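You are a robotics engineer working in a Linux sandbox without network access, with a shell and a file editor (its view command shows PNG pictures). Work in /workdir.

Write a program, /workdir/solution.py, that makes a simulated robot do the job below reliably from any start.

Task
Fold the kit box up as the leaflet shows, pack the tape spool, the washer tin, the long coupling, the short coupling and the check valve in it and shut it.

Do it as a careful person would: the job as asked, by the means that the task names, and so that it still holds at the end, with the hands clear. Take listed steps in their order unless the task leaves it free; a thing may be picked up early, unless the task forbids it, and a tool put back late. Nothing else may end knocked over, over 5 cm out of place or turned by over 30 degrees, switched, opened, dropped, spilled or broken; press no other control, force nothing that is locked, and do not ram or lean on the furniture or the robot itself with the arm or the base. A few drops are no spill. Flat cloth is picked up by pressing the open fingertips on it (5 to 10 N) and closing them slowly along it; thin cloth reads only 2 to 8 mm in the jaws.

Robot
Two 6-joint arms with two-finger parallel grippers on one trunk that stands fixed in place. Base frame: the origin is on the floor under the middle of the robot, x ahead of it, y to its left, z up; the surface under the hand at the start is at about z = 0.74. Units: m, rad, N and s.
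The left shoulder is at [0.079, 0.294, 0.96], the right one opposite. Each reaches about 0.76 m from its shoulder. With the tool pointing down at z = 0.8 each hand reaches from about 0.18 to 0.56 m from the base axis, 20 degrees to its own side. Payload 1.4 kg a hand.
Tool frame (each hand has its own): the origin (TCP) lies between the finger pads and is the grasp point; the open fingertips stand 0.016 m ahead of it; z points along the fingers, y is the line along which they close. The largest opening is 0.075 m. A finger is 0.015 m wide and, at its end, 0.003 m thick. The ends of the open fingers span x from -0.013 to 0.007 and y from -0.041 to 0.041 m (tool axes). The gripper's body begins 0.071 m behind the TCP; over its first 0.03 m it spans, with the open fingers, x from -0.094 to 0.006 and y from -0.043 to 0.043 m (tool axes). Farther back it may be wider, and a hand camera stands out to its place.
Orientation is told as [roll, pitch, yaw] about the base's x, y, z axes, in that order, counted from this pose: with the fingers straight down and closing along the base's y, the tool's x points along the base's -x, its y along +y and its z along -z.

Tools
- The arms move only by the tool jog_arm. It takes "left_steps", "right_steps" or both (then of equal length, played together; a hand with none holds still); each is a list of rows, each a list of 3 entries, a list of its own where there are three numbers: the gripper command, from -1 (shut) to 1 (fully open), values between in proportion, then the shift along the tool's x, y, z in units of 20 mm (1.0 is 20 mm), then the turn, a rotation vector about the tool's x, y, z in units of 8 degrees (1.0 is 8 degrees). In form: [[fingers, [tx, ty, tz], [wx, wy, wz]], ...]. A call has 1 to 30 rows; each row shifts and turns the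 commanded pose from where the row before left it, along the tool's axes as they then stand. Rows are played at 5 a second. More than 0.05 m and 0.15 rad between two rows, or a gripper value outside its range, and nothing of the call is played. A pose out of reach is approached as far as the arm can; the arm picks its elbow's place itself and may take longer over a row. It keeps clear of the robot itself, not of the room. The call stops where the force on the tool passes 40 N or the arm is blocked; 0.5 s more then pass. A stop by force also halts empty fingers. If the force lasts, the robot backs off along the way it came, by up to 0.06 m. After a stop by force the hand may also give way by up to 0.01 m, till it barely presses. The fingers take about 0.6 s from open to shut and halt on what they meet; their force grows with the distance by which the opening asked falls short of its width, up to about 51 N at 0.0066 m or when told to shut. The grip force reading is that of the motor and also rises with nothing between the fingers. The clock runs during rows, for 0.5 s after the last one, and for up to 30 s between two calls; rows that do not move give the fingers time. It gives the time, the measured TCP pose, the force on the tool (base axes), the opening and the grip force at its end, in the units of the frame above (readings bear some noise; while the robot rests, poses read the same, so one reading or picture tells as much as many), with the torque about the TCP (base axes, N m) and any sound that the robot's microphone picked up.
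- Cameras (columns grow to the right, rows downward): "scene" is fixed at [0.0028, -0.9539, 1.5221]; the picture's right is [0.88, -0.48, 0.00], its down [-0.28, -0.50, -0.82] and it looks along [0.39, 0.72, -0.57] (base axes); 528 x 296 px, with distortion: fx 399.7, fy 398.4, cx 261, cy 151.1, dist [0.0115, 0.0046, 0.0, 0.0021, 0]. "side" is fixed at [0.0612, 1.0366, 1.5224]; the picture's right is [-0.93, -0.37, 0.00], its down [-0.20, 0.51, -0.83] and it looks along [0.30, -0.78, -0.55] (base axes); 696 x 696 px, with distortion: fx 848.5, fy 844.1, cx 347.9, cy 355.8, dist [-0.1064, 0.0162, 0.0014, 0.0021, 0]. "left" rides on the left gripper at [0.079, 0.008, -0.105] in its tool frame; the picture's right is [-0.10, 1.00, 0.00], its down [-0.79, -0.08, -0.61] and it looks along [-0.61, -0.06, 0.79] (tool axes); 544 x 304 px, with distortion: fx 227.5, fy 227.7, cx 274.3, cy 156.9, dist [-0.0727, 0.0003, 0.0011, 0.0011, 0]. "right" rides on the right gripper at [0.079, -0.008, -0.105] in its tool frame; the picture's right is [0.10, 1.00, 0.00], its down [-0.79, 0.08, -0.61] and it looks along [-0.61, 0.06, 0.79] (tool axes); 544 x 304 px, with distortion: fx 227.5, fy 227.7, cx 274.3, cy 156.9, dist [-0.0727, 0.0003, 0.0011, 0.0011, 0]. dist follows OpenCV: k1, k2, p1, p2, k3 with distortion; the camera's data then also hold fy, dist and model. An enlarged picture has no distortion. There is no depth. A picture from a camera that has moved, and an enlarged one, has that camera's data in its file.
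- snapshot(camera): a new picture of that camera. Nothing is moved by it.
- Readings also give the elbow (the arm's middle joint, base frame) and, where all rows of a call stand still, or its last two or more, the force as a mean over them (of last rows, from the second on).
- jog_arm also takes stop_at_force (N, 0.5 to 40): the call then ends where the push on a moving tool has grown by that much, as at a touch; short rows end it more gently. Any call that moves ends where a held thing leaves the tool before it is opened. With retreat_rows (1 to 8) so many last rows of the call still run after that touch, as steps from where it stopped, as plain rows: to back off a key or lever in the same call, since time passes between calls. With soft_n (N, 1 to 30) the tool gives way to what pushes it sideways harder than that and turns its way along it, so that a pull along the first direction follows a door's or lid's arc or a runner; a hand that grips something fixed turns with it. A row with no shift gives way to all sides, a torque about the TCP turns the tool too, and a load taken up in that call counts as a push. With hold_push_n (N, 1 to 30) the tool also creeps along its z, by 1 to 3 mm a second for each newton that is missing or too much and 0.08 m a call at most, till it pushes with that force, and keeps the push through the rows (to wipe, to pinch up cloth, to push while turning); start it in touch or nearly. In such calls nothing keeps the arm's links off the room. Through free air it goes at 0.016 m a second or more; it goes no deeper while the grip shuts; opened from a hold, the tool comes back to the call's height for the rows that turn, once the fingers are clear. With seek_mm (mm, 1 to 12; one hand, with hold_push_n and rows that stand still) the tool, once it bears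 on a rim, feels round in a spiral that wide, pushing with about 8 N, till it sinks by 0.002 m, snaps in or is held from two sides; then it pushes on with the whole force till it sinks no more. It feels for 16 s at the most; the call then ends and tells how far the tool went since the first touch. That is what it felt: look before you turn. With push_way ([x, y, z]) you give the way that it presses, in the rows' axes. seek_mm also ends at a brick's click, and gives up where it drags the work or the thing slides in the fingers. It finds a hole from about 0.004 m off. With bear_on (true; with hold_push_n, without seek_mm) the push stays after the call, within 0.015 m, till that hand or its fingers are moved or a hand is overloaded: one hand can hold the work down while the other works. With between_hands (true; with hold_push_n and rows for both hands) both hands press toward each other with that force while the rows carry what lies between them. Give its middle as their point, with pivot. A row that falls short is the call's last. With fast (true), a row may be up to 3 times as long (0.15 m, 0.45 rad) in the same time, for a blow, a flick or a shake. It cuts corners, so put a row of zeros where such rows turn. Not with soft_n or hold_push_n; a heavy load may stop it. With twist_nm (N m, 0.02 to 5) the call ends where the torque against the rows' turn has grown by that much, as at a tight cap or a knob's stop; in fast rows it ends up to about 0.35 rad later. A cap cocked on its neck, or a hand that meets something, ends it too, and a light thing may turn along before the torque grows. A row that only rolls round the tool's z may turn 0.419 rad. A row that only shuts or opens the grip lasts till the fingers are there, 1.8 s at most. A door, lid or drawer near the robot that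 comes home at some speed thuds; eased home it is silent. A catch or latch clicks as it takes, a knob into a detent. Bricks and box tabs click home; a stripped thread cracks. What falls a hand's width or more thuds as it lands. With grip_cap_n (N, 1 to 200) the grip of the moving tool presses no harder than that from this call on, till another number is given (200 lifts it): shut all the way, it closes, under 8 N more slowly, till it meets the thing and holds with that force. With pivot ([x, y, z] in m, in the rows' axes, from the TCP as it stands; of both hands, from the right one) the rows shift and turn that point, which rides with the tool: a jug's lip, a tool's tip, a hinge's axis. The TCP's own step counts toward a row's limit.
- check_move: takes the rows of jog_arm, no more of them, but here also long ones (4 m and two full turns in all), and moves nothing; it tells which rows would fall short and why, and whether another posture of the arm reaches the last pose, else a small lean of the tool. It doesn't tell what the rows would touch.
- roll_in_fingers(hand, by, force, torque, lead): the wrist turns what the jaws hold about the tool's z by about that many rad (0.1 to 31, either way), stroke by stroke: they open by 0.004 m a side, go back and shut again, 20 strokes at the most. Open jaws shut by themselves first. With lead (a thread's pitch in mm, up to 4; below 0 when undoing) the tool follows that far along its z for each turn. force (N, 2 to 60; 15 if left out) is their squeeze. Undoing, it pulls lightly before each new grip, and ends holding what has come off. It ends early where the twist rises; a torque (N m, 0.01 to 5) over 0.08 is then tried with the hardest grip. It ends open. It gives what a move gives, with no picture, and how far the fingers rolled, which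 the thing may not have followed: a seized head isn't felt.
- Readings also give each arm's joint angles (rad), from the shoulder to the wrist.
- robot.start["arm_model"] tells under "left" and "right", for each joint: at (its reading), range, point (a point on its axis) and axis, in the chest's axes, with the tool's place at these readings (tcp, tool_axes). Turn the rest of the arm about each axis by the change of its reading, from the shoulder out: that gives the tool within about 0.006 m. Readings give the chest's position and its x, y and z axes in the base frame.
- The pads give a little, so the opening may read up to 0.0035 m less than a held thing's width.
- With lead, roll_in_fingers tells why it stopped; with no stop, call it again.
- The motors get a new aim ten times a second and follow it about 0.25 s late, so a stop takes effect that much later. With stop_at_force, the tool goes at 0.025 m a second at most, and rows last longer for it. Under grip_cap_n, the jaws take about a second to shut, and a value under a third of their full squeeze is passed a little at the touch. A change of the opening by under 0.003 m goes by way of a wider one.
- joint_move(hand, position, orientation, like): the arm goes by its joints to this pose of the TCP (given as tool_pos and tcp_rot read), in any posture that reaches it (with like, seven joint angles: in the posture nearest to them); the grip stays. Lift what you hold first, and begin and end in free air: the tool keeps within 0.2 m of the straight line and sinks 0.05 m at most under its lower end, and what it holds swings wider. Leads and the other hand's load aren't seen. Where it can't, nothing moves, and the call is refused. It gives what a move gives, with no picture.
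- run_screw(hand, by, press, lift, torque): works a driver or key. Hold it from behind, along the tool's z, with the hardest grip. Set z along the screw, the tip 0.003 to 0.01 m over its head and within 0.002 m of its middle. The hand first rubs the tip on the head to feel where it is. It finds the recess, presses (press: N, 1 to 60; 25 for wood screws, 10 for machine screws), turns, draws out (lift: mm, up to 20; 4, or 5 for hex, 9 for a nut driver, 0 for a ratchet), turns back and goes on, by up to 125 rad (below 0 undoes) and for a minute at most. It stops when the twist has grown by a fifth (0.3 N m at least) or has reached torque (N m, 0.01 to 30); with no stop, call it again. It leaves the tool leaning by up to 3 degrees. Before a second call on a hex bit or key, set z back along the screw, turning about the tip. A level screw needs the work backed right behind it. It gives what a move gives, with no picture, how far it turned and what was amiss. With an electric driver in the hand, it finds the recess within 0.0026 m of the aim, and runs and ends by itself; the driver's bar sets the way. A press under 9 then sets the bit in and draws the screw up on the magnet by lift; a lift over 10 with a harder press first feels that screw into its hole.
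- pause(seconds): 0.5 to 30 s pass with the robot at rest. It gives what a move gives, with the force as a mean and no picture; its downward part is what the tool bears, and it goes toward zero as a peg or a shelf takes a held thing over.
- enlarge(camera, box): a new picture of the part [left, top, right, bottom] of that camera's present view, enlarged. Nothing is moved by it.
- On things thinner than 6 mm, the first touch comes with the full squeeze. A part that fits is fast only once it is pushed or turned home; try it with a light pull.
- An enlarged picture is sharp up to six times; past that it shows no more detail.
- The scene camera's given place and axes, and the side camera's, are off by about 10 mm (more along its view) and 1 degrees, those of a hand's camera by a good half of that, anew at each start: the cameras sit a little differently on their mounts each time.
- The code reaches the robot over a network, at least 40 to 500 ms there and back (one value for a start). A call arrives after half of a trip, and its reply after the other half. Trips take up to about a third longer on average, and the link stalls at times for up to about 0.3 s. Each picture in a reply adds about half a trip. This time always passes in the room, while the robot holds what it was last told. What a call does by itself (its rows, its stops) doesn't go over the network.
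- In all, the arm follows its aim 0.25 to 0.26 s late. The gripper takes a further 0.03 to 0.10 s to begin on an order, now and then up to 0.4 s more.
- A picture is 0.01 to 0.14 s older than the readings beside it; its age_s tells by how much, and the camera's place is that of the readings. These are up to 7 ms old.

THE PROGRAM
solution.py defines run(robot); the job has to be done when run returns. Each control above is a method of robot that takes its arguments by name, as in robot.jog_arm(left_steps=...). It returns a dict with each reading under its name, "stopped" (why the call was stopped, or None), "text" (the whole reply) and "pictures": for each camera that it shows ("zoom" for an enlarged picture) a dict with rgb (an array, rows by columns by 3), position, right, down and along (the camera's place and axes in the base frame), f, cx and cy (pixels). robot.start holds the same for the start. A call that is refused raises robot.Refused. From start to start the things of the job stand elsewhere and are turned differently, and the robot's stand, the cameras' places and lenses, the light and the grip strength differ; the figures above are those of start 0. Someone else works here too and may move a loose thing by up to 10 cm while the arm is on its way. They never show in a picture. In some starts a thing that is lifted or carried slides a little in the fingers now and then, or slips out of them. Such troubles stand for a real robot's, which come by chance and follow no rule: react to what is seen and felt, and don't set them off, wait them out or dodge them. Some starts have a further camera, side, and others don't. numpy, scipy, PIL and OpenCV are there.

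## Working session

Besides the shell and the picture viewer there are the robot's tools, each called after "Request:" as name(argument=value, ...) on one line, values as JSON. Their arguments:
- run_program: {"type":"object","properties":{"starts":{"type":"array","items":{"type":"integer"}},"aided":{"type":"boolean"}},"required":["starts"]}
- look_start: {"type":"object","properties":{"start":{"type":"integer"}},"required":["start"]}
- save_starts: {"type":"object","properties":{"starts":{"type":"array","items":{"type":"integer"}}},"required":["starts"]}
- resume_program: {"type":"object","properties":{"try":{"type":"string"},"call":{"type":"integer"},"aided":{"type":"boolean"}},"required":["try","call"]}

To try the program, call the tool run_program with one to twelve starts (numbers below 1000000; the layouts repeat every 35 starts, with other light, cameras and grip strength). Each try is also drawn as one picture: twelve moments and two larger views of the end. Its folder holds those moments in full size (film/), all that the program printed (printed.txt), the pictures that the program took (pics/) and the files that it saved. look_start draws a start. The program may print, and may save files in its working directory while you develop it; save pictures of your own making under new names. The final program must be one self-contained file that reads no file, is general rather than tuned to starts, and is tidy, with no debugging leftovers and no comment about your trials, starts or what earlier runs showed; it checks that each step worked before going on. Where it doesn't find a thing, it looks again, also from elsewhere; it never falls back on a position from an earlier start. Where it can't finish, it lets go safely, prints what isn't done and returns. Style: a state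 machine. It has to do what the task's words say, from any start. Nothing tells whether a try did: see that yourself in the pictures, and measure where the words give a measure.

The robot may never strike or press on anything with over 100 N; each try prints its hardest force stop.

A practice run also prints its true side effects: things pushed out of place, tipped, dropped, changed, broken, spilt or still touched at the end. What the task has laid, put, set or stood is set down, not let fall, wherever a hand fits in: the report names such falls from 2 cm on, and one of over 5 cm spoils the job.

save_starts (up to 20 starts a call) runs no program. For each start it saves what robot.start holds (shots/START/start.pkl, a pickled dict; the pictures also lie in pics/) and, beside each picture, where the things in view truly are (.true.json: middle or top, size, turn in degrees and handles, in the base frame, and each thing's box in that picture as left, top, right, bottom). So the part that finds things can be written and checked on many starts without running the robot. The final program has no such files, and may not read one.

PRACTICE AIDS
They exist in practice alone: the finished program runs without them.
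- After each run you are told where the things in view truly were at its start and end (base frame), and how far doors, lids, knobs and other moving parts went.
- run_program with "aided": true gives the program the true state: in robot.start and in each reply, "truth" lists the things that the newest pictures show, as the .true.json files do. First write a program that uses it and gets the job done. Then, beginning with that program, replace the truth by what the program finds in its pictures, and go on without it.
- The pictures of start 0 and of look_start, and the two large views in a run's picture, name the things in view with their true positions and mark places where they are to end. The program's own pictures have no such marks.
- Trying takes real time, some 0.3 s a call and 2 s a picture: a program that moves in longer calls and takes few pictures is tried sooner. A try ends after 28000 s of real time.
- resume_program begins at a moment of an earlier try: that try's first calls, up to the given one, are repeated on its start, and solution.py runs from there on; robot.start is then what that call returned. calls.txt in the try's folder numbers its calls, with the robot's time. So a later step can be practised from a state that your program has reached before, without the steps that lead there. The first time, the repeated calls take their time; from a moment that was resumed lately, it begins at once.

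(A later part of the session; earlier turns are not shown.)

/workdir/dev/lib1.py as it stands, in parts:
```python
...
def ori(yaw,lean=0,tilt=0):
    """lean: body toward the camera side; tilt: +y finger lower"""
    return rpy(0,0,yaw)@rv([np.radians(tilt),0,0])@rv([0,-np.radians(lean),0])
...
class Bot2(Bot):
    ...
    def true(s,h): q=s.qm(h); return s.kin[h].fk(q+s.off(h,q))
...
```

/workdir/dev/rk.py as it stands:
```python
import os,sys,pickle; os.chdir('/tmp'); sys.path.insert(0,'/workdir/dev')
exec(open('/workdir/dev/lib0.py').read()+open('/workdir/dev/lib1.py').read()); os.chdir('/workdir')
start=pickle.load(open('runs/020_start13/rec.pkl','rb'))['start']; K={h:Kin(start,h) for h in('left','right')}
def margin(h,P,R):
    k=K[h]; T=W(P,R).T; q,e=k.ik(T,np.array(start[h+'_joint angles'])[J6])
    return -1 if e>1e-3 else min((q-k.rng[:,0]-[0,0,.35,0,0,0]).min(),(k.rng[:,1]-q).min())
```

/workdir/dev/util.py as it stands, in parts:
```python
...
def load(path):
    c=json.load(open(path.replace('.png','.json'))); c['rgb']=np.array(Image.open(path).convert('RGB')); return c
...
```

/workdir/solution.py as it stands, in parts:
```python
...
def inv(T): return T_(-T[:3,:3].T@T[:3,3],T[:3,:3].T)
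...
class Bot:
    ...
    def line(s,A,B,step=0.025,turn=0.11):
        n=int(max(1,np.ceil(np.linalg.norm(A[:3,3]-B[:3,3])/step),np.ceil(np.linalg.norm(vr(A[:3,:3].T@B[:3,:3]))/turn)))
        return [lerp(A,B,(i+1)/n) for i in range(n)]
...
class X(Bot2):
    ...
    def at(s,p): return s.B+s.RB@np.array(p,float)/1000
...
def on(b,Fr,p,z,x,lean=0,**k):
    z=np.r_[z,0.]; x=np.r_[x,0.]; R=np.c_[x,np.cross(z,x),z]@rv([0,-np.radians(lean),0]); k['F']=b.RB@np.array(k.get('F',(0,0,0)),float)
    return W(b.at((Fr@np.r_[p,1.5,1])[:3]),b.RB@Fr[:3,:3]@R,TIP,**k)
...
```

View /tmp/lay.png

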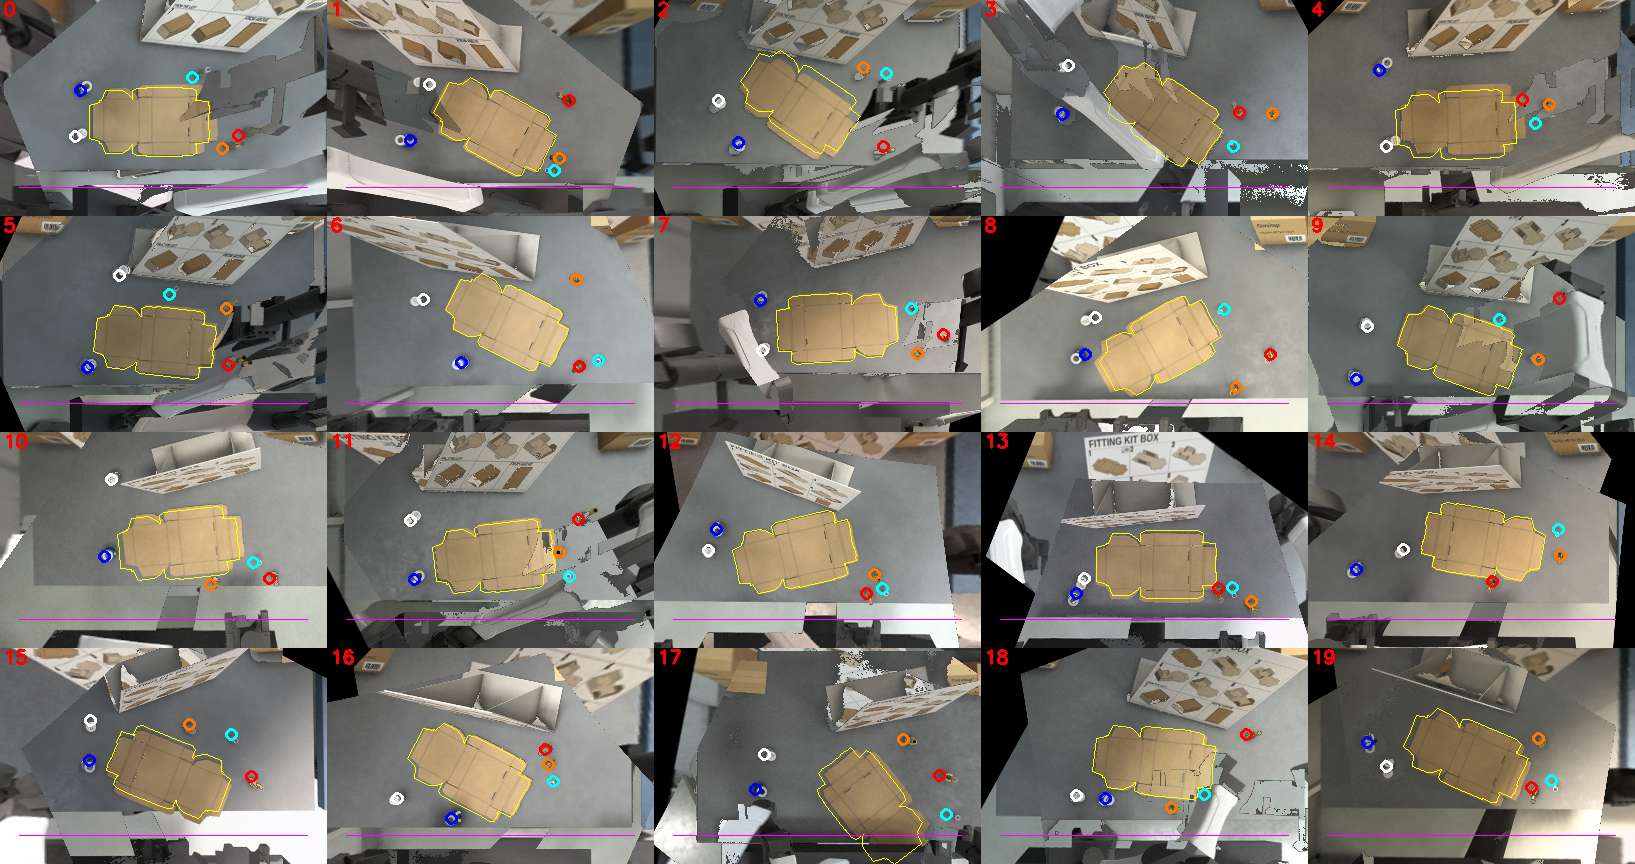

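View /tmp/o.png

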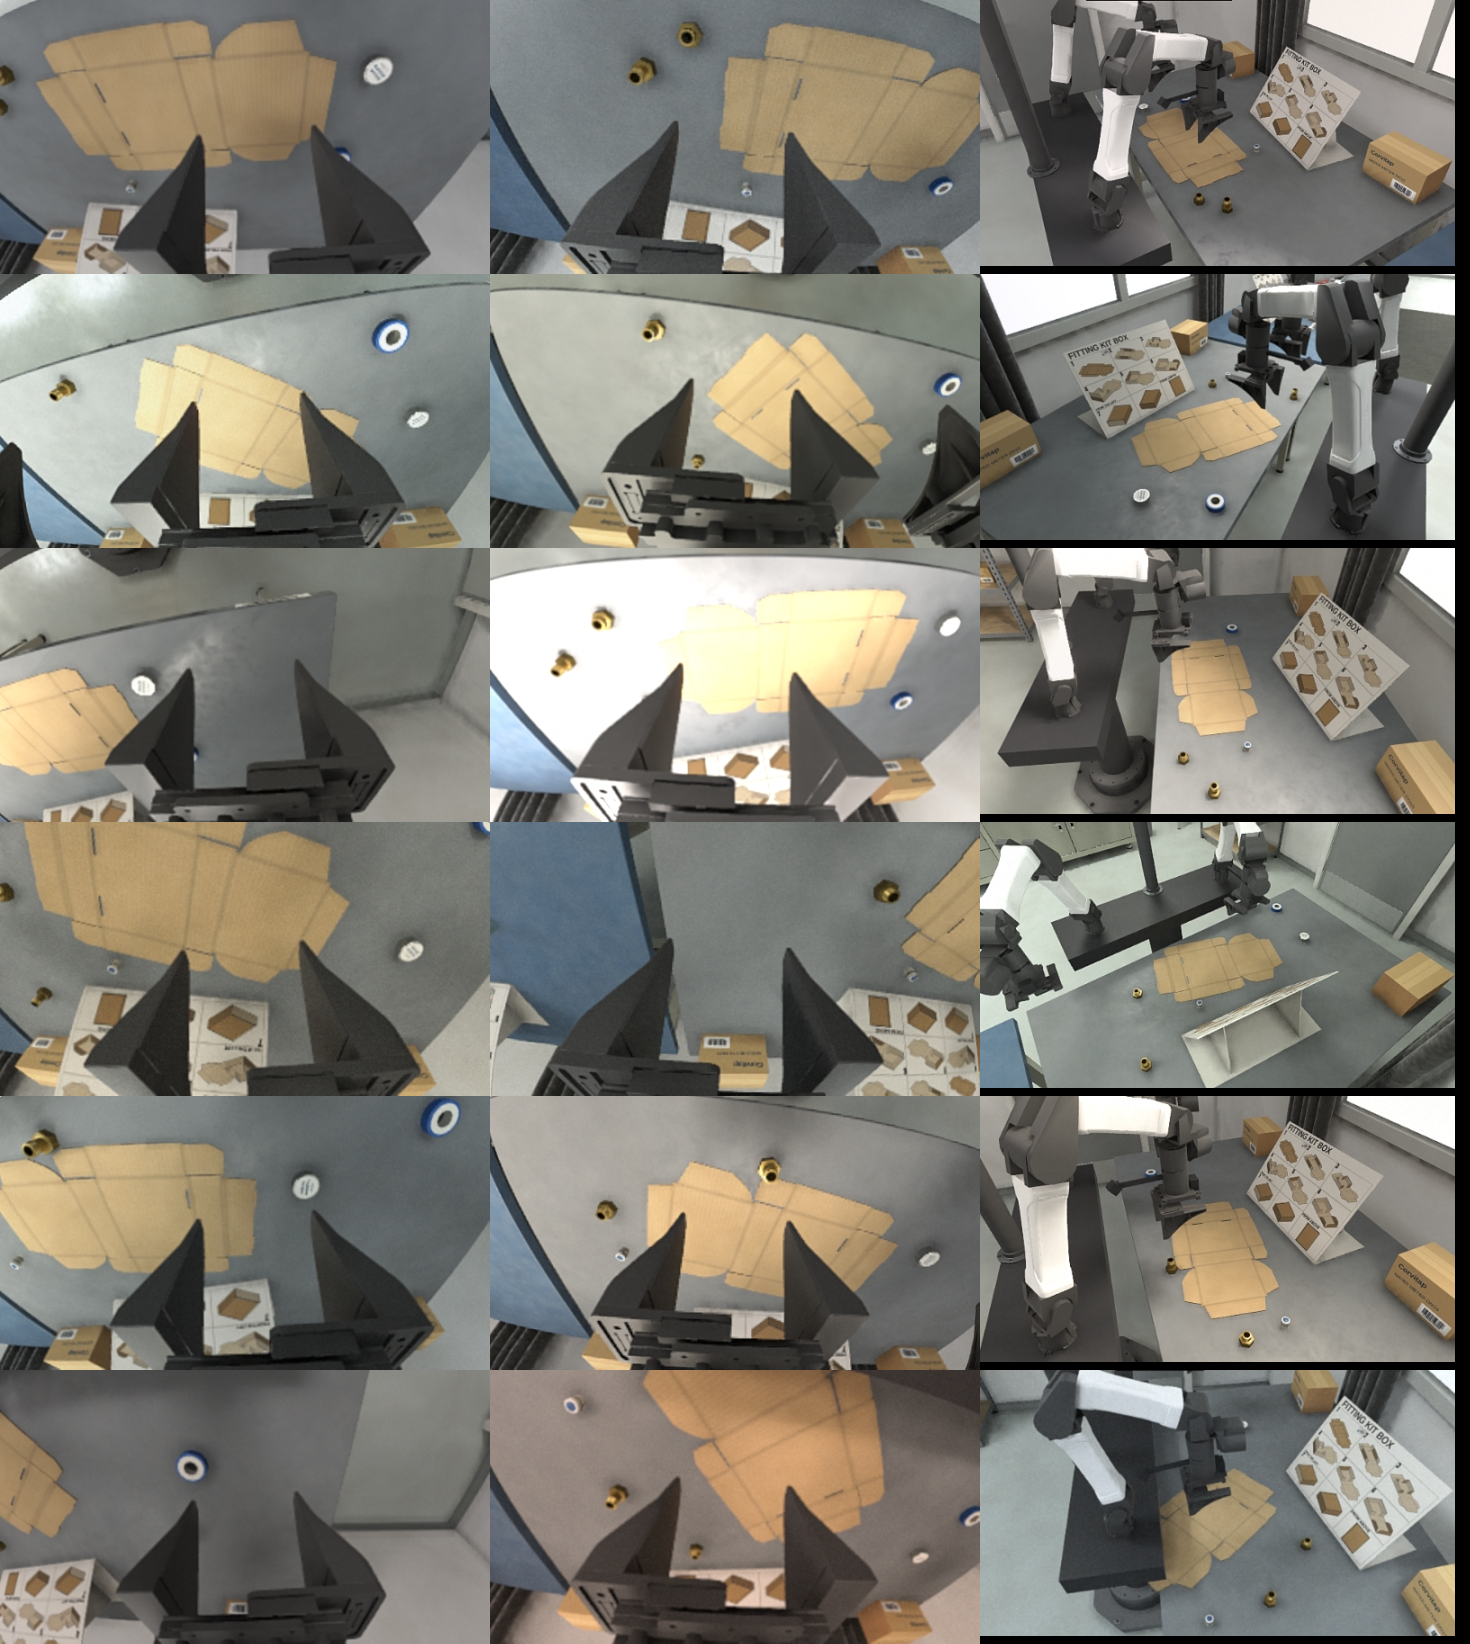

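```bash
cd /workdir; cat dev/offs.py | head -40; python3 - <<'E'
import sys,json,glob; sys.path.insert(0,'dev')
from rk import *
for n in range(20):
    tr={}
    for f in glob.glob(f'shots/{n}/pics/*.true.json'):
        j=json.load(open(f))
        for t in (j if isinstance(j,list) else j['things']): tr[t['name']]=t
    print(tr['kit box']['centre'][2],end=' ')
print(); print(tr['tape spool'],tr['kit box'])
for lean in (0,10,20,30,35,40,45):
    for z in (.748,.80,.95,1.0):
        ok=[r for r in np.arange(.15,.85,.005) if margin('left',[.06+r,.3,z],ori(0,lean))>0.02]
        print(lean,z,round(min(ok),3) if ok else None,round(max(ok),3) if ok else None,end=' | ')
    print()
E
ls -l --time-style=full-iso runs/056_start13 | head -20; tail -3 runs/056_start13/calls.txt | cut -c1-200; stat -c '%y %n' dev/e19.py dev/e20.py runs/05[6-9]_start13/film.png
```

```text
import os,sys; os.chdir('/tmp'); exec(open('/workdir/dev/lib0.py').read()+open('/workdir/dev/lib1.py').read()); os.chdir('/workdir')
import glob
for d in sorted(glob.glob('runs/01[4789]*')+glob.glob('runs/02[02]*')):
    D=pickle.load(open(d+'/rec.pkl','rb')); rec=D['rec']; out=[]
    for e in rec:
      if e['kind']!='move': continue
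      for h in ('left','right'):
        k=Kin(D['start'],h)
        r=e['r']; T=T_(r[h+'_tool_pos'],Rot.from_euler('xyz',r[h+'_tcp_rot']).as_matrix()@R0); E=inv(T)@e['cmd'][h]; q=np.array(r[h+'_joint angles'])[J6]
        out.append((round(np.linalg.norm(E[:3,3])*1000),round(float(np.linalg.norm(vr(E[:3,:3]))),2),bool(r['stopped']),(k.ik(e['cmd'][h],q)[0]-q).round(2),T[:3,3],e['cmd'][h][:3,3]))
    print(d[5:8],*sorted(out,key=lambda x:-x[0])[0])
0.741 0.741 0.741 0.741 0.741 0.741 0.741 0.741 0.741 0.741 0.741 0.741 0.741 0.741 0.741 0.741 0.741 0.741 0.741 0.741 
{'name': 'tape spool', 'centre': [0.557, 0.432, 0.748], 'size': [0.052, 0.049, 0.017], 'yaw': 131.0, 'tilt': 0, 'foot_top_z': [0.74, 0.757], 'box': [260, 175, 284, 196]} {'name': 'kit box', 'centre': [0.48, -0.035, 0.741], 'size': [0.183, 0.153, 0.003], 'yaw': -23.0, 'tilt': 0, 'foot_top_z': [0.74, 0.743], 'box': [26, 127, 106, 201]}
0 0.748 0.15 0.485 | 0 0.8 0.15 0.48 | 0 0.95 0.15 0.395 | 0 1.0 0.15 0.305 | 
10 0.748 0.15 0.53 | 10 0.8 0.15 0.525 | 10 0.95 0.15 0.465 | 10 1.0 0.15 0.415 | 
20 0.748 0.15 0.575 | 20 0.8 0.15 0.57 | 20 0.95 0.15 0.515 | 20 1.0 0.15 0.485 | 
30 0.748 0.195 0.62 | 30 0.8 0.15 0.615 | 30 0.95 0.15 0.565 | 30 1.0 0.15 0.535 | 
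35 0.748 0.22 0.64 | 35 0.8 0.185 0.635 | 35 0.95 0.15 0.59 | 35 1.0 0.15 0.565 | 
40 0.748 0.245 0.665 | 40 0.8 0.215 0.66 | 40 0.95 0.15 0.615 | 40 1.0 0.15 0.59 | 
45 0.748 0.265 0.68 | 45 0.8 0.245 0.68 | 45 0.95 0.15 0.64 | 45 1.0 0.15 0.615 | 
total 13108
-rw-r--r-- 1 agent agent     5573 1970-01-01 00:00:00.000000000 +0000 calls.txt
drwxr-xr-x 2 agent agent     4096 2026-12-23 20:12:02.233092521 +0000 film
-rw-r--r-- 1 agent agent  1178034 1970-01-01 00:00:00.000000000 +0000 film.png
-rw-r--r-- 1 agent agent     2552 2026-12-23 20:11:46.369093233 +0000 log.txt
drwxr-xr-x 2 agent agent     4096 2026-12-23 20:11:46.353939903 +0000 pics
-rw-r--r-- 1 agent agent        0 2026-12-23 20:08:16.971533889 +0000 printed.txt
-rw-r--r-- 1 agent agent 12112667 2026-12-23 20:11:46.385093232 +0000 rec.pkl
-rw-r--r-- 1 agent agent    32323 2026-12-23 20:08:16.453864173 +0000 solution.py
-rw-r--r-- 1 agent agent     9558 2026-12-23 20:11:46.373093233 +0000 state_end3.pkl
-rw-r--r-- 1 agent agent     9471 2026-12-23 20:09:25.348196755 +0000 state_pack.pkl
-rw-r--r-- 1 agent agent     9473 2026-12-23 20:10:47.471883780 +0000 state_raise.pkl
-rw-r--r-- 1 agent agent     9472 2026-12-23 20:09:10.256543833 +0000 state_tilt2.pkl
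-rw-r--r-- 1 agent agent     9515 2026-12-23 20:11:14.007717041 +0000 state_tuck.pkl
-rw-r--r-- 1 agent agent     9616 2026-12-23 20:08:19.250741495 +0000 state_wings.pkl
284 844.5 s jog_arm
285 846.5 s jog_arm
286 846.9 s enlarge
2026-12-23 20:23:53.776278464 +0000 dev/e19.py
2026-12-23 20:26:22.170727720 +0000 dev/e20.py
1970-01-01 00:00:00.000000000 +0000 runs/056_start13/film.png
1970-01-01 00:00:00.000000000 +0000 runs/057_start13/film.png
1970-01-01 00:00:00.000000000 +0000 runs/058_start13/film.png
1970-01-01 00:00:00.000000000 +0000 runs/059_start13/film.png
```

```bash
mkdir -p /workdir/dev/src; cd /workdir/dev/src; cat > 1_motion.py <<'E'
"""Fold the kit box, pack the five parts in it and shut it.

Lengths are in mm, angles in degrees unless they belong to joints, forces in N.
World axes are those of the robot's base, with z = 0 on the table top.
"""
import copy
import itertools
import re

import cv2
import numpy as np
from scipy.ndimage import map_coordinates
from scipy.optimize import least_squares
from scipy.spatial.transform import Rotation

TABLE_HEIGHT = 740.0
UP = np.array([0.0, 0.0, 1.0])


class Setback(Exception):
    """A step went wrong; it may be tried again."""


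class Dropped(Setback):
    """The carried part has left the fingers."""


# ---------------------------------------------------------------- geometry

def cos_sin(angle):
    return np.cos(np.radians(angle)), np.sin(np.radians(angle))


def wrap(angle):
    return (angle + 180) % 360 - 180


def rotation(vector):
    """Rotation matrix of a rotation vector in radians."""
    return cv2.Rodrigues(np.asarray(vector, float))[0]


def rotation_vector(matrix):
    return Rotation.from_matrix(matrix).as_rotvec()


def spin(axis, angle):
    return rotation(np.radians(angle) * np.asarray(axis, float))


def pose(position=(0, 0, 0), axes=np.eye(3)):
    result = np.eye(4)
    result[:3, :3] = axes
    result[:3, 3] = position
    return result


def inverse(transform):
    axes = transform[:3, :3].T
    return pose(-axes @ transform[:3, 3], axes)


def apply(transform, points):
    return np.asarray(points, float) @ transform[:3, :3].T + transform[:3, 3]


def about(point, axis, angle):
    """A turn about the line through a point."""
    axes = spin(axis, angle)
    return pose(point - axes @ point, axes)


def nudge(six):
    """The transform of a shift (three values) and a rotation vector (three more)."""
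    return pose(six[:3], rotation(six[3:]))


def difference(first, second):
    """The six values whose nudge leads from one pose to another."""
    step = inverse(first) @ second
    return np.r_[step[:3, 3], rotation_vector(step[:3, :3])]


def straight(first, second, stride, twist):
    """Poses after the first up to the second, at most stride mm and twist rad apart."""
    six = difference(first, second)
    count = int(np.ceil(max(np.linalg.norm(six[:3]) / stride, np.linalg.norm(six[3:]) / twist, 1)))
    return [first @ nudge(six * (i + 1) / count) for i in range(count)]


def from_base(position):
    return 1000 * np.asarray(position, float) - TABLE_HEIGHT * UP


# ---------------------------------------------------------------- the hand

TOOL_DOWN = np.diag([-1.0, 1.0, -1.0])
TIP = (-1.5, 0, 16)
FULL_OPENING = 75.0
FULL_GRIP = 200


def attitude(yaw, lean=0, tilt=0):
    """Tool axes. Lean moves the wrist toward the camera's side, tilt toward the tool's +y."""
    return spin(UP, yaw) @ TOOL_DOWN @ spin((1, 0, 0), tilt) @ spin((0, -1, 0), lean)


def hand_hulls(opening):
    """Convex pieces of the hand in tool axes; the camera comes last."""
    sections = [(-9, 3, 16), (-24, 7, -8), (-55, 17, -42), (-94, 23, -62), (-94, 23, -75)]
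    hulls = [[(x, side * (opening / 2 + y), z) for back, thickness, z in pair
              for x in (back, 6) for y in (0, thickness)]
             for side in (1, -1) for pair in zip(sections, sections[1:])]
    for block in (((-84, 6), (-50, 50), (-90, -71)), ((-73, -15), (-29, 29), (-195, -90)),
                  ((-15, 79), (-8, 8), (-133, -112)), ((69, 102), (-20, 20), (-130, -97))):
        hulls.append(list(itertools.product(*block)))
    return [np.array(hull, float) for hull in hulls]


class Aim:
    """A wanted tool pose, the wrench to exert there, and the opening (None keeps it)."""

    def __init__(self, tool, wrench=np.zeros(6), opening=None):
        self.tool, self.wrench, self.opening = tool, wrench, opening


class Frame:
    """Axes on the table. With mirror -1, y is reversed and all aims come out mirrored."""

    def __init__(self, x=0.0, y=0.0, yaw=0.0, mirror=1):
        self.x, self.y, self.yaw, self.mirror = x, y, yaw, mirror

    @property
    def transform(self):
        return pose((self.x, self.y, 0), spin(UP, self.yaw) * (1, self.mirror, 1))

    def world(self, points):
        return apply(self.transform, points)

    def local(self, points):
        return apply(inverse(self.transform), points)

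    def aim(self, point, axes, by=TIP, force=(0, 0, 0), force_at=None, torque=(0, 0, 0),
            opening=None):
        """Put the tool's point `by` on `point`; axes is a matrix or (yaw, lean, tilt)."""
        own, flip = self.transform[:3, :3], np.array([1, self.mirror, 1])
        axes = own @ (attitude(*axes) if np.ndim(axes) == 1 else axes) * flip
        force = own @ force
        lever = axes @ (flip * (by if force_at is None else force_at)) / 1000
        wrench = np.r_[force, np.cross(lever, force) + self.mirror * own @ torque]
        return Aim(pose(self.world(point) - axes @ (flip * by), axes), wrench, opening)


# ---------------------------------------------------------------- the arms

JOINTS = [0, 1, 3, 4, 5, 6]
STIFFNESS = np.array([80.0, 80, 80, 10, 10, 10])                # N m per rad
FRICTION_LAG = np.array([6, 6.5, 6.5, 19, 17, 12]) / 1000       # rad
LOADED_LAG = np.array([0, 2.1, 2.3, 3, 3, 0]) / 1000            # rad per N m borne
DROOP = np.array([0, -0.42, 0, -3, 0, 0]) / 1000                # rad per N m of weight
FLEX = np.array([0, 0, 0, 12, 0, 0]) / 1000                     # the same, unseen by the motors
LONGEST_LEAD = 118                                              # of the command over the tool
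TRUNK_FRONT = 178


class Arm:
    """Kinematics, calibration and command state of one soft arm."""

    def __init__(self, name, start):
        model = start["arm_model"][name]
        chest = from_base(start["chest position"]).round()
        self.name = name
        self.side = 1 if name == "left" else -1
        self.zero = np.array(model["at"])[JOINTS]
        self.limits = np.array(model["range"])[JOINTS]
        self.points = 1000 * np.array(model["point"])[JOINTS] + chest
        self.axes = np.array(model["axis"])[JOINTS]
        self.axes /= np.linalg.norm(self.axes, axis=1)[:, None]
        self.tool_at_zero = pose(1000 * np.array(model["tcp"]) + chest,
                                 rotation(rotation_vector(np.transpose(model["tool_axes"]))))
        self.offsets = np.zeros(6)          # true minus read joint angles
        self.mount_error = np.zeros(6)      # of the camera on the hand
        self.read(start)
        self.opening = self.gap
        self.heading = np.zeros(6)
        self.resume()

    def forward(self, joints):
        """Tool pose, Jacobian (m and rad) and joint points."""
        turned, shifted, axes, points = np.eye(3), np.zeros(3), [], []
        for axis, point, angle in zip(self.axes, self.points, joints - self.zero):
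            axes.append(turned @ axis)
            points.append(turned @ point + shifted)
            turned = turned @ rotation(axis * angle)
            shifted = points[-1] - turned @ point
        tool = pose(shifted, turned) @ self.tool_at_zero
        axes, points = np.array(axes), np.array(points)
        return tool, np.vstack([np.cross(axes, tool[:3, 3] - points).T / 1000, axes.T]), points

    def solve(self, tool, joints=None):
        """Joint angles nearest to a tool pose, and whether they reach it."""
        if joints is None:
            wrist = apply(tool, (-44, 0, -190)) - self.points[0]
            azimuth = np.arctan2(wrist[1], wrist[0])
            yaw = np.arctan2(-tool[1, 0] - tool[0, 1], tool[1, 1] - tool[0, 0])
            roll = np.radians(wrap(np.degrees(yaw - azimuth)))
            joints = np.array([-azimuth, 0.6, 1.6, 0.8, 1.57, roll])
        for _ in range(25):
            reached, jacobian, _ = self.forward(joints)
            miss = np.r_[(tool - reached)[:3, 3] / 1000,
                         rotation_vector(tool[:3, :3] @ reached[:3, :3].T)]
            if np.abs(miss).max() < 1e-6:
                break
            step = np.linalg.solve(jacobian.T @ jacobian + 1e-5 * np.eye(6), jacobian.T @ miss)
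            joints = np.clip(joints + step / max(1, np.abs(step).max() / 0.3), *self.limits.T)
        return joints, np.abs(miss).max() < 2e-3

    def leeway(self, aim):
        """How far (rad) the joints stay from their limits; below 0 if the aim can't be taken."""
        joints, reached = self.solve(aim.tool)
        hand = apply(aim.tool, np.vstack(hand_hulls(aim.opening or 0)))
        if not reached or hand[hand[:, 2] < 200, 0].min(initial=np.inf) < TRUNK_FRONT:
            return -1
        joints = joints - self.offsets
        return min((joints - self.limits[:, 0] - (0, 0, 0.3, 0, 0, 0)).min(),
                   (self.limits[:, 1] - joints).min())

    def weight(self, joints):
        """Torque of gravity on each joint."""
        tool, jacobian, points = self.forward(joints)
        masses = [0, 1.4, 1.0, 0.45, 0.4, 0.7]
        centres = np.vstack([(points[:4] + points[1:5]) / 2, points[5], apply(tool, (-40, 0, -95))])
        moments = [masses[i:] @ (centres[i:] - points[i]) for i in range(6)]
        return (jacobian[3:].T * np.cross(moments, -0.00981 * UP)).sum(axis=1)

    def misreading(self, joints):
        return self.offsets + FLEX * self.weight(joints)

    def read(self, reply):
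        """Take in the readings of a reply."""
        turned = Rotation.from_euler("xyz", reply[self.name + "_tcp_rot"]).as_matrix()
        self.reported = pose(from_base(reply[self.name + "_tool_pos"]), turned @ TOOL_DOWN)
        rounded = np.array(reply[self.name + "_joint angles"])[JOINTS]
        self.joints = self.solve(self.reported, rounded)[0]
        self.tool = self.forward(self.joints + self.misreading(self.joints))[0]
        self.gap = 1000 * reply[self.name + "_opening"]
        self.squeeze = reply[self.name + "_gripper_force"]

    def resume(self):
        """Go on from the measured pose, as the controller does after a stop."""
        self.command = self.reported
        self.wrench = np.zeros(6)
        self.wanted = self.joints

    @property
    def target(self):
        """The true pose that was last aimed at."""
        return self.forward(self.wanted + self.misreading(self.wanted))[0]

    def lead(self, joints, wrench):
        """How far the command must lead the joints to beat friction and exert a wrench."""
        jacobian, weight = self.forward(joints)[1], self.weight(joints)
        torque = jacobian.T @ wrench
        torque /= max(1, 1000 * np.linalg.norm(jacobian[:3] @ (torque / STIFFNESS)) / LONGEST_LEAD)
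        lag = FRICTION_LAG + LOADED_LAG * np.abs(weight - torque)
        return lag * self.heading + DROOP * weight + torque / STIFFNESS

    def plan(self, aims, stride, twist):
        """Commands (pose, opening), one a row, that take the tool through the aims."""
        rows, command = [], self.command
        for aim in aims:
            path = straight(self.target, aim.tool, stride, twist)
            if aim.opening is not None:
                self.opening = aim.opening
            for tool, wrench in zip(path, np.linspace(self.wrench, aim.wrench, len(path) + 1)[1:]):
                misreading = self.misreading(self.wanted)
                joints, reached = self.solve(tool, self.wanted + misreading)
                if not reached:
                    raise Setback(f"the {self.name} hand can't reach {tool[:3, 3].round()}")
                joints = joints - misreading
                moving = np.abs(joints - self.wanted) > 3e-4
                self.heading = np.where(moving, np.sign(joints - self.wanted), self.heading)
                stops = [(joints, wrench)] if rows else [(self.wanted, self.wrench), (joints, wrench)]
                for self.wanted, self.wrench in stops:
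                    ahead = self.forward(self.wanted + self.lead(self.wanted, self.wrench))[0]
                    rows += [(step, self.opening) for step in straight(command, ahead, 45, 0.14)]
                    command = ahead
        return rows + rows[-1:]


class Driver:
    """Plays planned moves on the robot and keeps both arms' readings current."""

    def __init__(self, robot):
        self.robot = robot
        self.arms = [Arm(name, robot.start) for name in ("left", "right")]
        self.clicks = 0

    def other(self, arm):
        return self.arms[arm is self.arms[0]]

    def call(self, control, **arguments):
        try:
            reply = getattr(self.robot, control)(**arguments)
        except self.robot.Refused as refusal:
            raise Setback(f"{control} was refused: {refusal}") from None
        for arm in self.arms:
            arm.read(reply)
        self.clicks += sum(line.count("click") for line in reply["text"].split("\n")
                           if "heard" in line)
        return reply

    def move(self, ways, stride=20, twist=None, grip=None, carrying=False):
        """Take each arm through its list of aims; stride and twist are per row."""
        twist = twist or min(0.1, stride / 125)
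        before = {arm: dict(vars(arm)) for arm in ways}
        try:
            plans = {arm: arm.plan(aims, stride, twist) for arm, aims in ways.items()}
        except Setback:
            for arm in ways:
                vars(arm).update(before[arm])
            raise
        stops = 0
        while any(plans.values()):
            count = min(30, max(map(len, plans.values())))
            row = self.play(plans, count, grip)
            if row is None:
                plans = {arm: rows[count:] or rows[:0] for arm, rows in plans.items()}
                continue
            stops += 1
            if carrying or stops > 3:
                for arm in self.arms:
                    arm.resume()
                raise (Dropped if carrying else Setback)("a move was stopped")
            plans = self.rejoin(plans, row)

    def play(self, plans, count, grip):
        """Play the first rows of the plans; returns the row of a stop, or None."""
        arguments = {} if grip is None else {"grip_cap_n": grip}
        last = {}
        for arm, rows in plans.items():
            steps, last[arm] = [], arm.command
            for command, opening in (rows + (rows[-1:] or [(arm.command, arm.opening)]) * count)[:count]:
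                six, last[arm] = difference(last[arm], command), command
                steps.append([float(np.clip(2 * opening / FULL_OPENING - 1, -1, 1)),
                              (six[:3] / 20).tolist(), (np.degrees(six[3:]) / 8).tolist()])
            arguments[arm.name + "_steps"] = steps
        reply = self.call("jog_arm", **arguments)
        for arm in plans:
            arm.command = last[arm]
        if reply["stopped"]:
            found = re.search(r"stopped in row (\d+)", reply["text"])
            return int(found[1]) if found else count
        if "out of reach" in reply["text"]:
            for arm in plans:
                arm.resume()
            raise Setback("a move fell short")
        return None

    def rejoin(self, plans, row):
        """A stop slackens both arms: plans that lead back to their commands and go on."""
        rests, joins = {}, {}
        for arm in self.arms:
            rows = plans.get(arm) or [(arm.command, arm.opening)]
            rests[arm] = rows[min(row, len(rows) - 1):]
            arm.command = arm.reported
            joins[arm] = straight(arm.command, rests[arm][0][0], 30, 0.1)
        count = max(map(len, joins.values()))
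        return {arm: [(command, rests[arm][0][1]) for command in
                      [arm.command] * (count - len(joins[arm])) + joins[arm]] + rests[arm]
                for arm in self.arms}

    def travel(self, arm, aim, carrying=False):
        """Swing through free air by way of the joints, no lower than the lower end."""
        first, (last, reached) = arm.wanted + arm.misreading(arm.wanted), arm.solve(aim.tool)
        if not reached:
            raise Setback(f"the {arm.name} hand can't reach {aim.tool[:3, 3].round()}")
        lowest = min(arm.target[2, 3], aim.tool[2, 3])
        corners = np.vstack(hand_hulls(arm.opening))
        aims = []
        for joints in np.linspace(first, last, int(np.abs(last - first).max() / 0.35) + 2)[1:-1]:
            tool = arm.forward(joints)[0]
            tool[0, 3] += max(0, TRUNK_FRONT + 8 - apply(tool, corners)[:, 0].min())
            tool[2, 3] = max(tool[2, 3], lowest)
            aims.append(Aim(tool, opening=aim.opening))
        self.move({arm: aims + [aim]}, 35, 0.13, None if carrying else FULL_GRIP, carrying)

    def photograph(self, arm):
        """A picture from the arm's hand camera."""
        raw = self.call("snapshot", camera=arm.name)["pictures"][arm.name]
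        axes = np.transpose([raw["right"], raw["down"], raw["along"]])
        mount = inverse(arm.reported) @ pose(from_base(raw["position"]),
                                             rotation(rotation_vector(axes)))
        other = self.other(arm)
        links = other.forward(other.joints + other.offsets)[2]
        cube = np.array(list(itertools.product((-38, 38), repeat=3)))
        blockers = ([apply(arm.tool, hull) for hull in hand_hulls(arm.gap)[:-3]]
                    + [apply(other.tool, hull) for hull in hand_hulls(other.gap)]
                    + [np.vstack([links[i] + cube, links[i + 1] + cube]) for i in (2, 3, 4)])
        arm.mount = mount
        return Picture(raw, arm.tool @ mount @ nudge(arm.mount_error), blockers)


E
cat > 2_vision.py <<'E'
# ---------------------------------------------------------------- the box

CARD = 3.0
WALL = 51.0             # height of the walls
FLAP = 43.0             # width of the lid's wings and flap
HALF_X, HALF_Y = 91.5, 76.5
LID_START, LID_END, WING_X = 127.5, 270.5, 86.9


def describe_blank():
    """Hinges (parent, point, axis) and panel outlines of the flat blank.

    The origin is the middle of the base, y points to the lid and x away from the robot.
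    """
    def rectangle(x0, x1, y0, y1):
        return [(x0, y0), (x1, y0), (x1, y1), (x0, y1)]

    hinges = {"front": ("base", (0, -HALF_Y), (-1, 0)), "top": ("front", (0, -127.5), (-1, 0)),
              "inner": ("top", (0, -134.2), (-1, 0)), "back": ("base", (0, HALF_Y), (1, 0)),
              "lid": ("back", (0, LID_START), (1, 0)), "flap": ("lid", (0, LID_END), (1, 0))}
    panels = [("base", rectangle(-HALF_X, HALF_X, -HALF_Y, HALF_Y)),
              ("front", rectangle(-93, 93, -127.5, -HALF_Y)),
              ("top", rectangle(-89.5, 89.5, -134.2, -127.5)),
              ("inner", [(-86.5, -182.5), (86.5, -182.5), (89, -134.2), (-89, -134.2)]),
              ("back", rectangle(-91.3, 91.3, HALF_Y, LID_START)),
              ("lid", rectangle(-88, 88, LID_START, LID_END)),
              ("flap", [(-82.5, LID_END), (82.5, LID_END), (70.5, 313.3), (-70.5, 313.3)])]
    wing = [(WING_X, 134), (96, 136), (104.5, 141.5), (113, 151), (121.5, 164), (130, 181),
            (130, 247), (WING_X, 264.4)]
    ear = [(95.2, 73), (141, 73), (141, 112), (131, 132), (95.2, 132)]
    for sx in (-1, 1):
        hinges["side", sx] = ("base", (sx * HALF_X, 0), (0, -sx))
        hinges["wing", sx] = ("lid", (sx * WING_X, 0), (0, -sx))
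        panels += [(("side", sx), rectangle(sx * HALF_X, sx * 142.2, -73.7, 73.7)),
                   (("wing", sx), np.multiply(wing, (sx, 1))),
                   ("inner", rectangle(sx * 34, sx * 68, -185.7, -175))]
        for sy in (-1, 1):
            hinges["ear", sx, sy] = (("side", sx), (0, sy * 73), (sy, 0))
            panels.append((("ear", sx, sy), np.multiply(ear, (sx, sy))))
    return hinges, [(name, np.c_[outline, np.full(len(outline), CARD / 2)])
                    for name, outline in panels]


def sample_edges(spacing=5):
    """Panel number, point and direction of samples along all panel edges."""
    samples = []
    for number, (_, outline) in enumerate(PANELS):
        for first, second in zip(outline, np.roll(outline, -1, axis=0)):
            length = np.linalg.norm(second - first)
            count = int(length / spacing) if length > 9 else 0
            samples += [(number, first + (second - first) * (i + 0.5) / count,
                         (second - first) / length) for i in range(count)]
    return [np.array(column) for column in zip(*samples)]


HINGES, PANELS = describe_blank()
EDGE_PANELS, EDGE_POINTS, EDGE_DIRECTIONS = sample_edges()
PANEL_MIDDLES = np.array([outline.mean(axis=0) for _, outline in PANELS])
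PANEL_SOLIDS = [np.vstack([outline - UP * CARD / 2, outline + UP * CARD / 2])
                for _, outline in PANELS]


def fold(name, *angles):
    """Where a panel lies in the box's axes, given the hinge angles from the base out to it."""
    if not angles:
        return np.eye(4)
    parent, point, axis = HINGES[name]
    return fold(parent, *angles[:-1]) @ about(np.r_[point, CARD / 2], (*axis, 0), angles[-1])


class Box(Frame):
    """Place and hinge angles of the box as last seen."""

    def __init__(self, *place):
        super().__init__(*place)
        self.angles = dict.fromkeys(HINGES, 0.0)

    def changed(self, names, values):
        """A copy with another x, y and yaw (the first values) and other angles."""
        result = copy.copy(self)
        result.x, result.y, result.yaw = values[:3]
        result.angles = {**self.angles, **dict(zip(names, values[3:]))}
        return result

    def panel_poses(self):
        poses = {"base": self.transform}
        for name, (parent, _, _) in HINGES.items():
            angle = self.angles[name]
            poses[name] = poses[parent] @ fold(name, angle) if angle else poses[parent]
        return np.array([poses[name] for name, _ in PANELS])

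    def solids(self):
        return [apply(*pair) for pair in zip(self.panel_poses(), PANEL_SOLIDS)]


# ---------------------------------------------------------------- seeing

class Picture:
    """An undistorted hand camera picture, balanced so that the table is grey."""

    FOCAL, CENTRE, SIZE = 220.0, np.array([320.0, 186.0]), (640, 360)

    def __init__(self, raw, camera, blockers):
        self.camera = camera
        lens = np.array([[raw["f"], 0, raw["cx"]], [0, raw.get("fy", raw["f"]), raw["cy"]], [0, 0, 1]])
        ideal = np.array([[self.FOCAL, 0, self.CENTRE[0]], [0, self.FOCAL, self.CENTRE[1]], [0, 0, 1]])
        columns, rows = cv2.initUndistortRectifyMap(
            lens, np.array(raw.get("dist", np.zeros(5)), float), None, ideal, self.SIZE, cv2.CV_32FC1)
        height, width = raw["rgb"].shape[:2]
        hidden = cv2.dilate(self.silhouette(blockers), np.ones((13, 13), np.uint8))
        self.valid = ((columns > 1) & (columns < width - 2) & (rows > 1) & (rows < height - 2)
                      & (hidden == 0))
        rgb = cv2.remap(raw["rgb"].astype(np.float32), columns, rows, cv2.INTER_LINEAR)
        pixels = rgb[self.valid][::7] + 1
        redness = pixels[:, 0] / pixels[:, 2]
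        grey = pixels[(redness > 0.8) & (redness < 1.3) & (pixels[:, 1] > 40) & (pixels[:, 1] < 240)]
        if len(grey) > 200:
            rgb *= np.median(grey[:, 1:2] / grey, axis=0)
        self.rgb = rgb
        smooth = cv2.GaussianBlur(rgb, (0, 0), 0.7)
        self.warmth = smooth[..., 0] - smooth[..., 2]
        self.cardness = np.clip((self.warmth / (smooth[..., 0] + 12) - 0.19) / 0.08, -1, 1) * self.valid

    def project(self, points, camera=None):
        camera = self.camera if camera is None else camera
        seen = (points - camera[:3, 3]) @ camera[:3, :3]
        return self.CENTRE + self.FOCAL * seen[..., :2] / np.maximum(seen[..., 2:], 10)

    def silhouette(self, solids, camera=None):
        """Mask of the pixels that convex solids cover."""
        camera = self.camera if camera is None else camera
        mask = np.zeros(self.SIZE[::-1], np.uint8)
        for solid in solids:
            if ((solid - camera[:3, 3]) @ camera[:3, 2]).max() > 10:
                hull = cv2.convexHull(np.int32(16 * self.project(solid, camera)))
                cv2.fillConvexPoly(mask, hull, 1, shift=4)
        return mask

    def overhead(self, layer, xs, ys, height):
        """A layer of the picture as it lies in a level plane: rows along x, columns along y."""
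        grid = np.stack(np.meshgrid(xs, ys, [height], indexing="ij"), axis=-1)[:, :, 0]
        pixels = self.project(grid).astype(np.float32)
        return cv2.remap(layer.astype(np.float32), pixels, None, cv2.INTER_LINEAR)

    def agreement(self, solids):
        """Card pixels less other pixels within the solids' silhouette."""
        return float(self.cardness[self.silhouette(solids) > 0].sum())

    def match_edges(self, box, camera, reach):
        """Pair samples of the box's outline with card edges up to `reach` pixels away.

        Returns their panels, points on the panels, pixels and normals, and the number in view.
        """
        def sample(layer, pixels, order=1):
            return map_coordinates(layer, [pixels[..., 1], pixels[..., 0]], order=order)

        poses = box.panel_poses()[EDGE_PANELS]
        points, faces = carry(poses, EDGE_POINTS), poses[:, :3, 2]
        pixels = self.project(points, camera)
        along = self.project(carry(poses, EDGE_POINTS + EDGE_DIRECTIONS), camera) - pixels
        normals = along[:, ::-1] * (1, -1) / (np.linalg.norm(along, axis=1)[:, None] + 1e-9)
        inward = self.project(carry(poses, PANEL_MIDDLES[EDGE_PANELS]), camera) - pixels
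        normals *= np.where((normals * inward).sum(axis=1) > 0, -1, 1)[:, None]
        facing = np.sign(((camera[:3, 3] - points) * faces).sum(axis=1))[:, None] * CARD / 2
        bulge = ((self.project(points + faces * facing, camera) - pixels) * normals).sum(axis=1)[:, None]
        beyond = pixels + normals * np.abs(bulge)
        rim = np.where(bulge > 0, 1, RIM)
        pixels = pixels + normals * bulge * rim
        covered, valid = self.silhouette(box.solids(), camera), self.valid.view(np.uint8)
        visible = (points - camera[:3, 3]) @ camera[:3, 2] > 40
        for distance in (2, 4.5):
            visible &= sample(covered, beyond + distance * normals, 0) == 0
        for distance in (-3, 3):
            visible &= sample(valid, pixels + distance * normals, 0) > 0
        steps = np.arange(-reach - 3, reach + 3.01, 0.25)
        lines = pixels[:, None] + normals[:, None] * steps[:, None]
        warmth, cardness = sample(self.warmth, lines), sample(self.cardness, lines)
        drop = ((warmth[:, 8:-16] - warmth[:, 16:-8])
                * (cardness[:, 4:-20] > 0.3) * (cardness[:, 24:] < -0.3))
        found = visible & (drop.max(axis=1) > 8)
        pixels = pixels + normals * steps[12:-12][drop.argmax(axis=1)][:, None]
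        local = EDGE_POINTS + UP * facing * rim
        return EDGE_PANELS[found], local[found], pixels[found], normals[found], visible.sum()


RIM = 0.0


def carry(poses, points):
    """Each point by its own pose."""
    return np.einsum("nij,nj->ni", poses[:, :3, :3], points) + poses[:, :3, 3]


def fit_edges(pictures, layout, values, expected, spread, reaches):
    """Adjust values until the box and cameras of layout(values) fit the card's edges.

    Returns the values, their information matrix and the share of the outline that fits.
    """
    def misses(trial):
        box, cameras = layout(trial)
        poses = box.panel_poses()
        return np.concatenate([
            ((picture.project(carry(poses[panels], points), camera) - pixels) * normals).sum(axis=1)
            for picture, camera, (panels, points, pixels, normals, _)
            in zip(pictures, cameras, matches)])

    spread = np.asarray(spread, float)
    for reach in reaches:
        box, cameras = layout(values)
        matches = [picture.match_edges(box, camera, reach)
                   for picture, camera in zip(pictures, cameras)]
        for _ in range(2):
            miss = misses(values)
            slopes = np.transpose([misses(values + step) - miss
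                                   for step in np.diag(spread / 1000)]) * 1000
            change = np.zeros(len(values))
            for _ in range(6):
                weights = 1 / (1 + ((miss + slopes @ change) / (reach / 4)) ** 2)
                information = slopes.T @ (slopes * weights[:, None]) + np.eye(len(values))
                change = -np.linalg.solve(
                    information, slopes.T @ (weights * miss) + (values - expected) / spread)
            values = values + change * spread
    fitting = (np.abs(misses(values)) < 1.5).sum() / max(40, sum(match[-1] for match in matches))
    return values, information / np.outer(spread, spread), fitting


def locate_camera(picture, box):
    """Camera pose from which the box looks as in the picture, its information, and the fit."""
    values, information, fitting = fit_edges(
        [picture], lambda six: (box, [picture.camera @ nudge(six)]), np.zeros(6), 0,
        [20] * 3 + [0.1] * 3, (30, 20, 12, 6, 3, 2))
    return picture.camera @ nudge(values), information, fitting


def search_blank(picture):
    """The likeliest places of the flat blank, one for each way round."""
    cell = 5
    xs, ys = np.arange(-150, 1000, cell), np.arange(-750, 750, cell)
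    chart = picture.overhead(picture.cardness, xs, ys, CARD)
    guesses = []
    for mirror in (1, -1):
        scored = []
        for yaw in range(-90, 90, 4):
            template = np.zeros((141, 141), np.float32)
            for solid in Box(0, 0, yaw, mirror).solids():
                outline = np.int32(16 * (solid[:, 1::-1] / cell + 70))
                cv2.fillConvexPoly(template, cv2.convexHull(outline), 1, shift=4)
            _, score, _, (column, row) = cv2.minMaxLoc(cv2.matchTemplate(chart, template, cv2.TM_CCORR))
            scored.append((score, xs[row + 70], ys[column + 70], yaw, mirror))
        guesses.append(Box(*max(scored)[1:]))
    return guesses


def fit_box(pictures, box, unsure):
    """The box as the pictures show it, and the share of its outline that fits.

    `unsure` gives the range of each hinge whose angle is to be measured.
    """
    def agreement(values):
        solids = box.changed(names, values).solids()
        return (sum(picture.agreement(solids) for picture in pictures)
                - 2 * np.abs(values - expected)[3:].sum())

    def layout(values):
        wobbles = values[len(expected):].reshape(-1, 2)
        return (box.changed(names, values),
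                [picture.camera @ nudge((0, 0, 0, *wobble, 0))
                 for picture, wobble in zip(pictures, wobbles)])

    names = list(unsure)
    expected = np.array([box.x, box.y, box.yaw] + [box.angles[name] for name in names], float)
    best, units = expected, np.eye(len(expected))
    for stride in (24, 10, 4):
        for _ in range(12):
            steps = [sign * stride * units[i] / (1, 1, 3)[i] for i in range(3) for sign in (1, -1)]
            previous, best = best, max([best] + [best + step for step in steps], key=agreement)
            if best is previous:
                break
        for i, name in enumerate(names if stride < 20 else [], 3):
            angles = np.arange(unsure[name][0], unsure[name][1] + 1, 6)
            best = max([best] + [best + (angle - best[i]) * units[i] for angle in angles], key=agreement)
    still = np.zeros(2 * len(pictures))
    spread = [30, 30, 10] + [np.ptp(unsure[name]) / 6 for name in names] + [0.002] * len(still)
    values, _, fitting = fit_edges(pictures, layout, np.r_[best, still], np.r_[best, still],
                                   spread, (8, 5, 3, 2))
    return box.changed(names, values), fitting


def calibrate(arms, views, box):
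    """Find joint offsets, camera mounts and the blank's place from views of the flat blank.

    A view is (arm, joint readings, camera pose relative to the blank, its information).
    Returns the blank and each view's misfit in standard deviations.
    """
    def misfits(values):
        place = box.changed([], values[:3]).transform
        result = []
        for (arm, joints, camera, _), (flex, whiten) in zip(views, fixed):
            offsets, mount_error = values[3:].reshape(2, 2, 6)[arms.index(arm)]
            expected = arm.forward(joints + offsets + flex)[0] @ arm.mount @ nudge(mount_error)
            result.append(whiten @ difference(place @ camera, expected))
        return np.array(result)

    fixed = []
    for arm, joints, _, information in views:
        noise = np.linalg.inv(information) + np.diag([0.5] * 3 + [0.002] * 3) ** 2
        fixed.append((FLEX * arm.weight(joints), np.linalg.cholesky(np.linalg.inv(noise)).T))
    spread = np.array(([0.04] * 6 + [5] * 3 + [0.01] * 3) * 2)
    start = np.r_[box.x, box.y, box.yaw, np.ravel([(arm.offsets, arm.mount_error) for arm in arms])]
    values = least_squares(lambda values: np.r_[misfits(values).ravel(), values[3:] / spread], start,
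                           x_scale=np.r_[5, 5, 1, spread], loss="soft_l1", f_scale=2).x
    for arm, (arm.offsets, arm.mount_error) in zip(arms, values[3:].reshape(2, 2, 6)):
        pass
    return box.changed([], values[:3]), np.abs(misfits(values)).max(axis=1)


E
cat > 3_job.py <<'E'
VIEW_ATTITUDES = [(0, 5, 0, 420), (-45, 5, 0, 400), (-90, 5, 0, 400), (-100, 25, 0, 330), (-90, 0, -20, 310),
                  (-90, 0, 25, 310), (-45, 25, 0, 330), (0, 0, 30, 330), (0, 25, 0, 340), (0, -5, -20, 300),
                  (45, 5, 10, 330), (0, 0, 0, 280)]
SURVEY = [((330, 300, 230), (0, 5, 0)), ((420, 330, 210), (10, 28, 0)), ((300, 420, 200), (20, 0, -10)), ((400, 130, 210), (-10, 25, 0))]


class Job:
    def __init__(self, robot):
        self.driver = Driver(robot)
        self.box = None
        self.state = "calibrate"

    def home(self, arm):
        self.driver.travel(arm, Frame(mirror=arm.side).aim((330, 330, 160), (-45,), opening=0))

    def view_of(self, arm, spot, axes, distance):
        frame = Frame(mirror=arm.side)
        sight = np.array([79, 0, -105]) + distance * np.array([-0.37, 0, 0.93])
        aim = frame.aim(frame.local(spot), axes, by=sight, opening=0)
        safe = frame.world((340, 150, 150))
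        for _ in range(20):
            if arm.leeway(aim) > 0.12 and apply(aim.tool, np.vstack(hand_hulls(0)))[:, 0].max() < 560:
                return aim
            aim.tool[:3, 3] += 0.12 * (safe - aim.tool[:3, 3])
        return None

    def do_calibrate(self):
        driver, views = self.driver, []
        for arm in sorted(driver.arms, key=lambda arm: -abs(arm.tool[1, 3])):
            self.home(arm)
        for arm in driver.arms:
            for *axes, distance in VIEW_ATTITUDES:
                spot = self.box.world((0, 60, 0)) if self.box else np.array([430, 0, 0])
                aim = self.view_of(arm, spot, axes, distance)
                if aim is None:
                    continue
                driver.travel(arm, aim)
                picture = driver.photograph(arm)
                found = [(blank, *locate_camera(picture, blank)) for blank in search_blank(picture)]
                blank, camera, information, fitting = max(found, key=lambda entry: entry[-1])
                log(arm.name, axes, blank.x, blank.y, blank.yaw, blank.mirror, [round(f[-1], 2) for f in found])
                if fitting > 0.7:
                    self.box = self.box or blank
                    views.append((arm, arm.joints, inverse(blank.transform) @ camera, information))
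            for point, axes in SURVEY:
                driver.travel(arm, Frame(mirror=arm.side).aim(point, axes, opening=0))
                driver.photograph(arm)
            self.home(arm)
        self.box, misfit = calibrate(driver.arms, views, self.box)
        log(vars(self.box), misfit, [(a.offsets, a.mount_error) for a in driver.arms])
        for arm in driver.arms:
            frame = Frame(*self.box.world((0, 0, 0))[:2], 0, arm.side)
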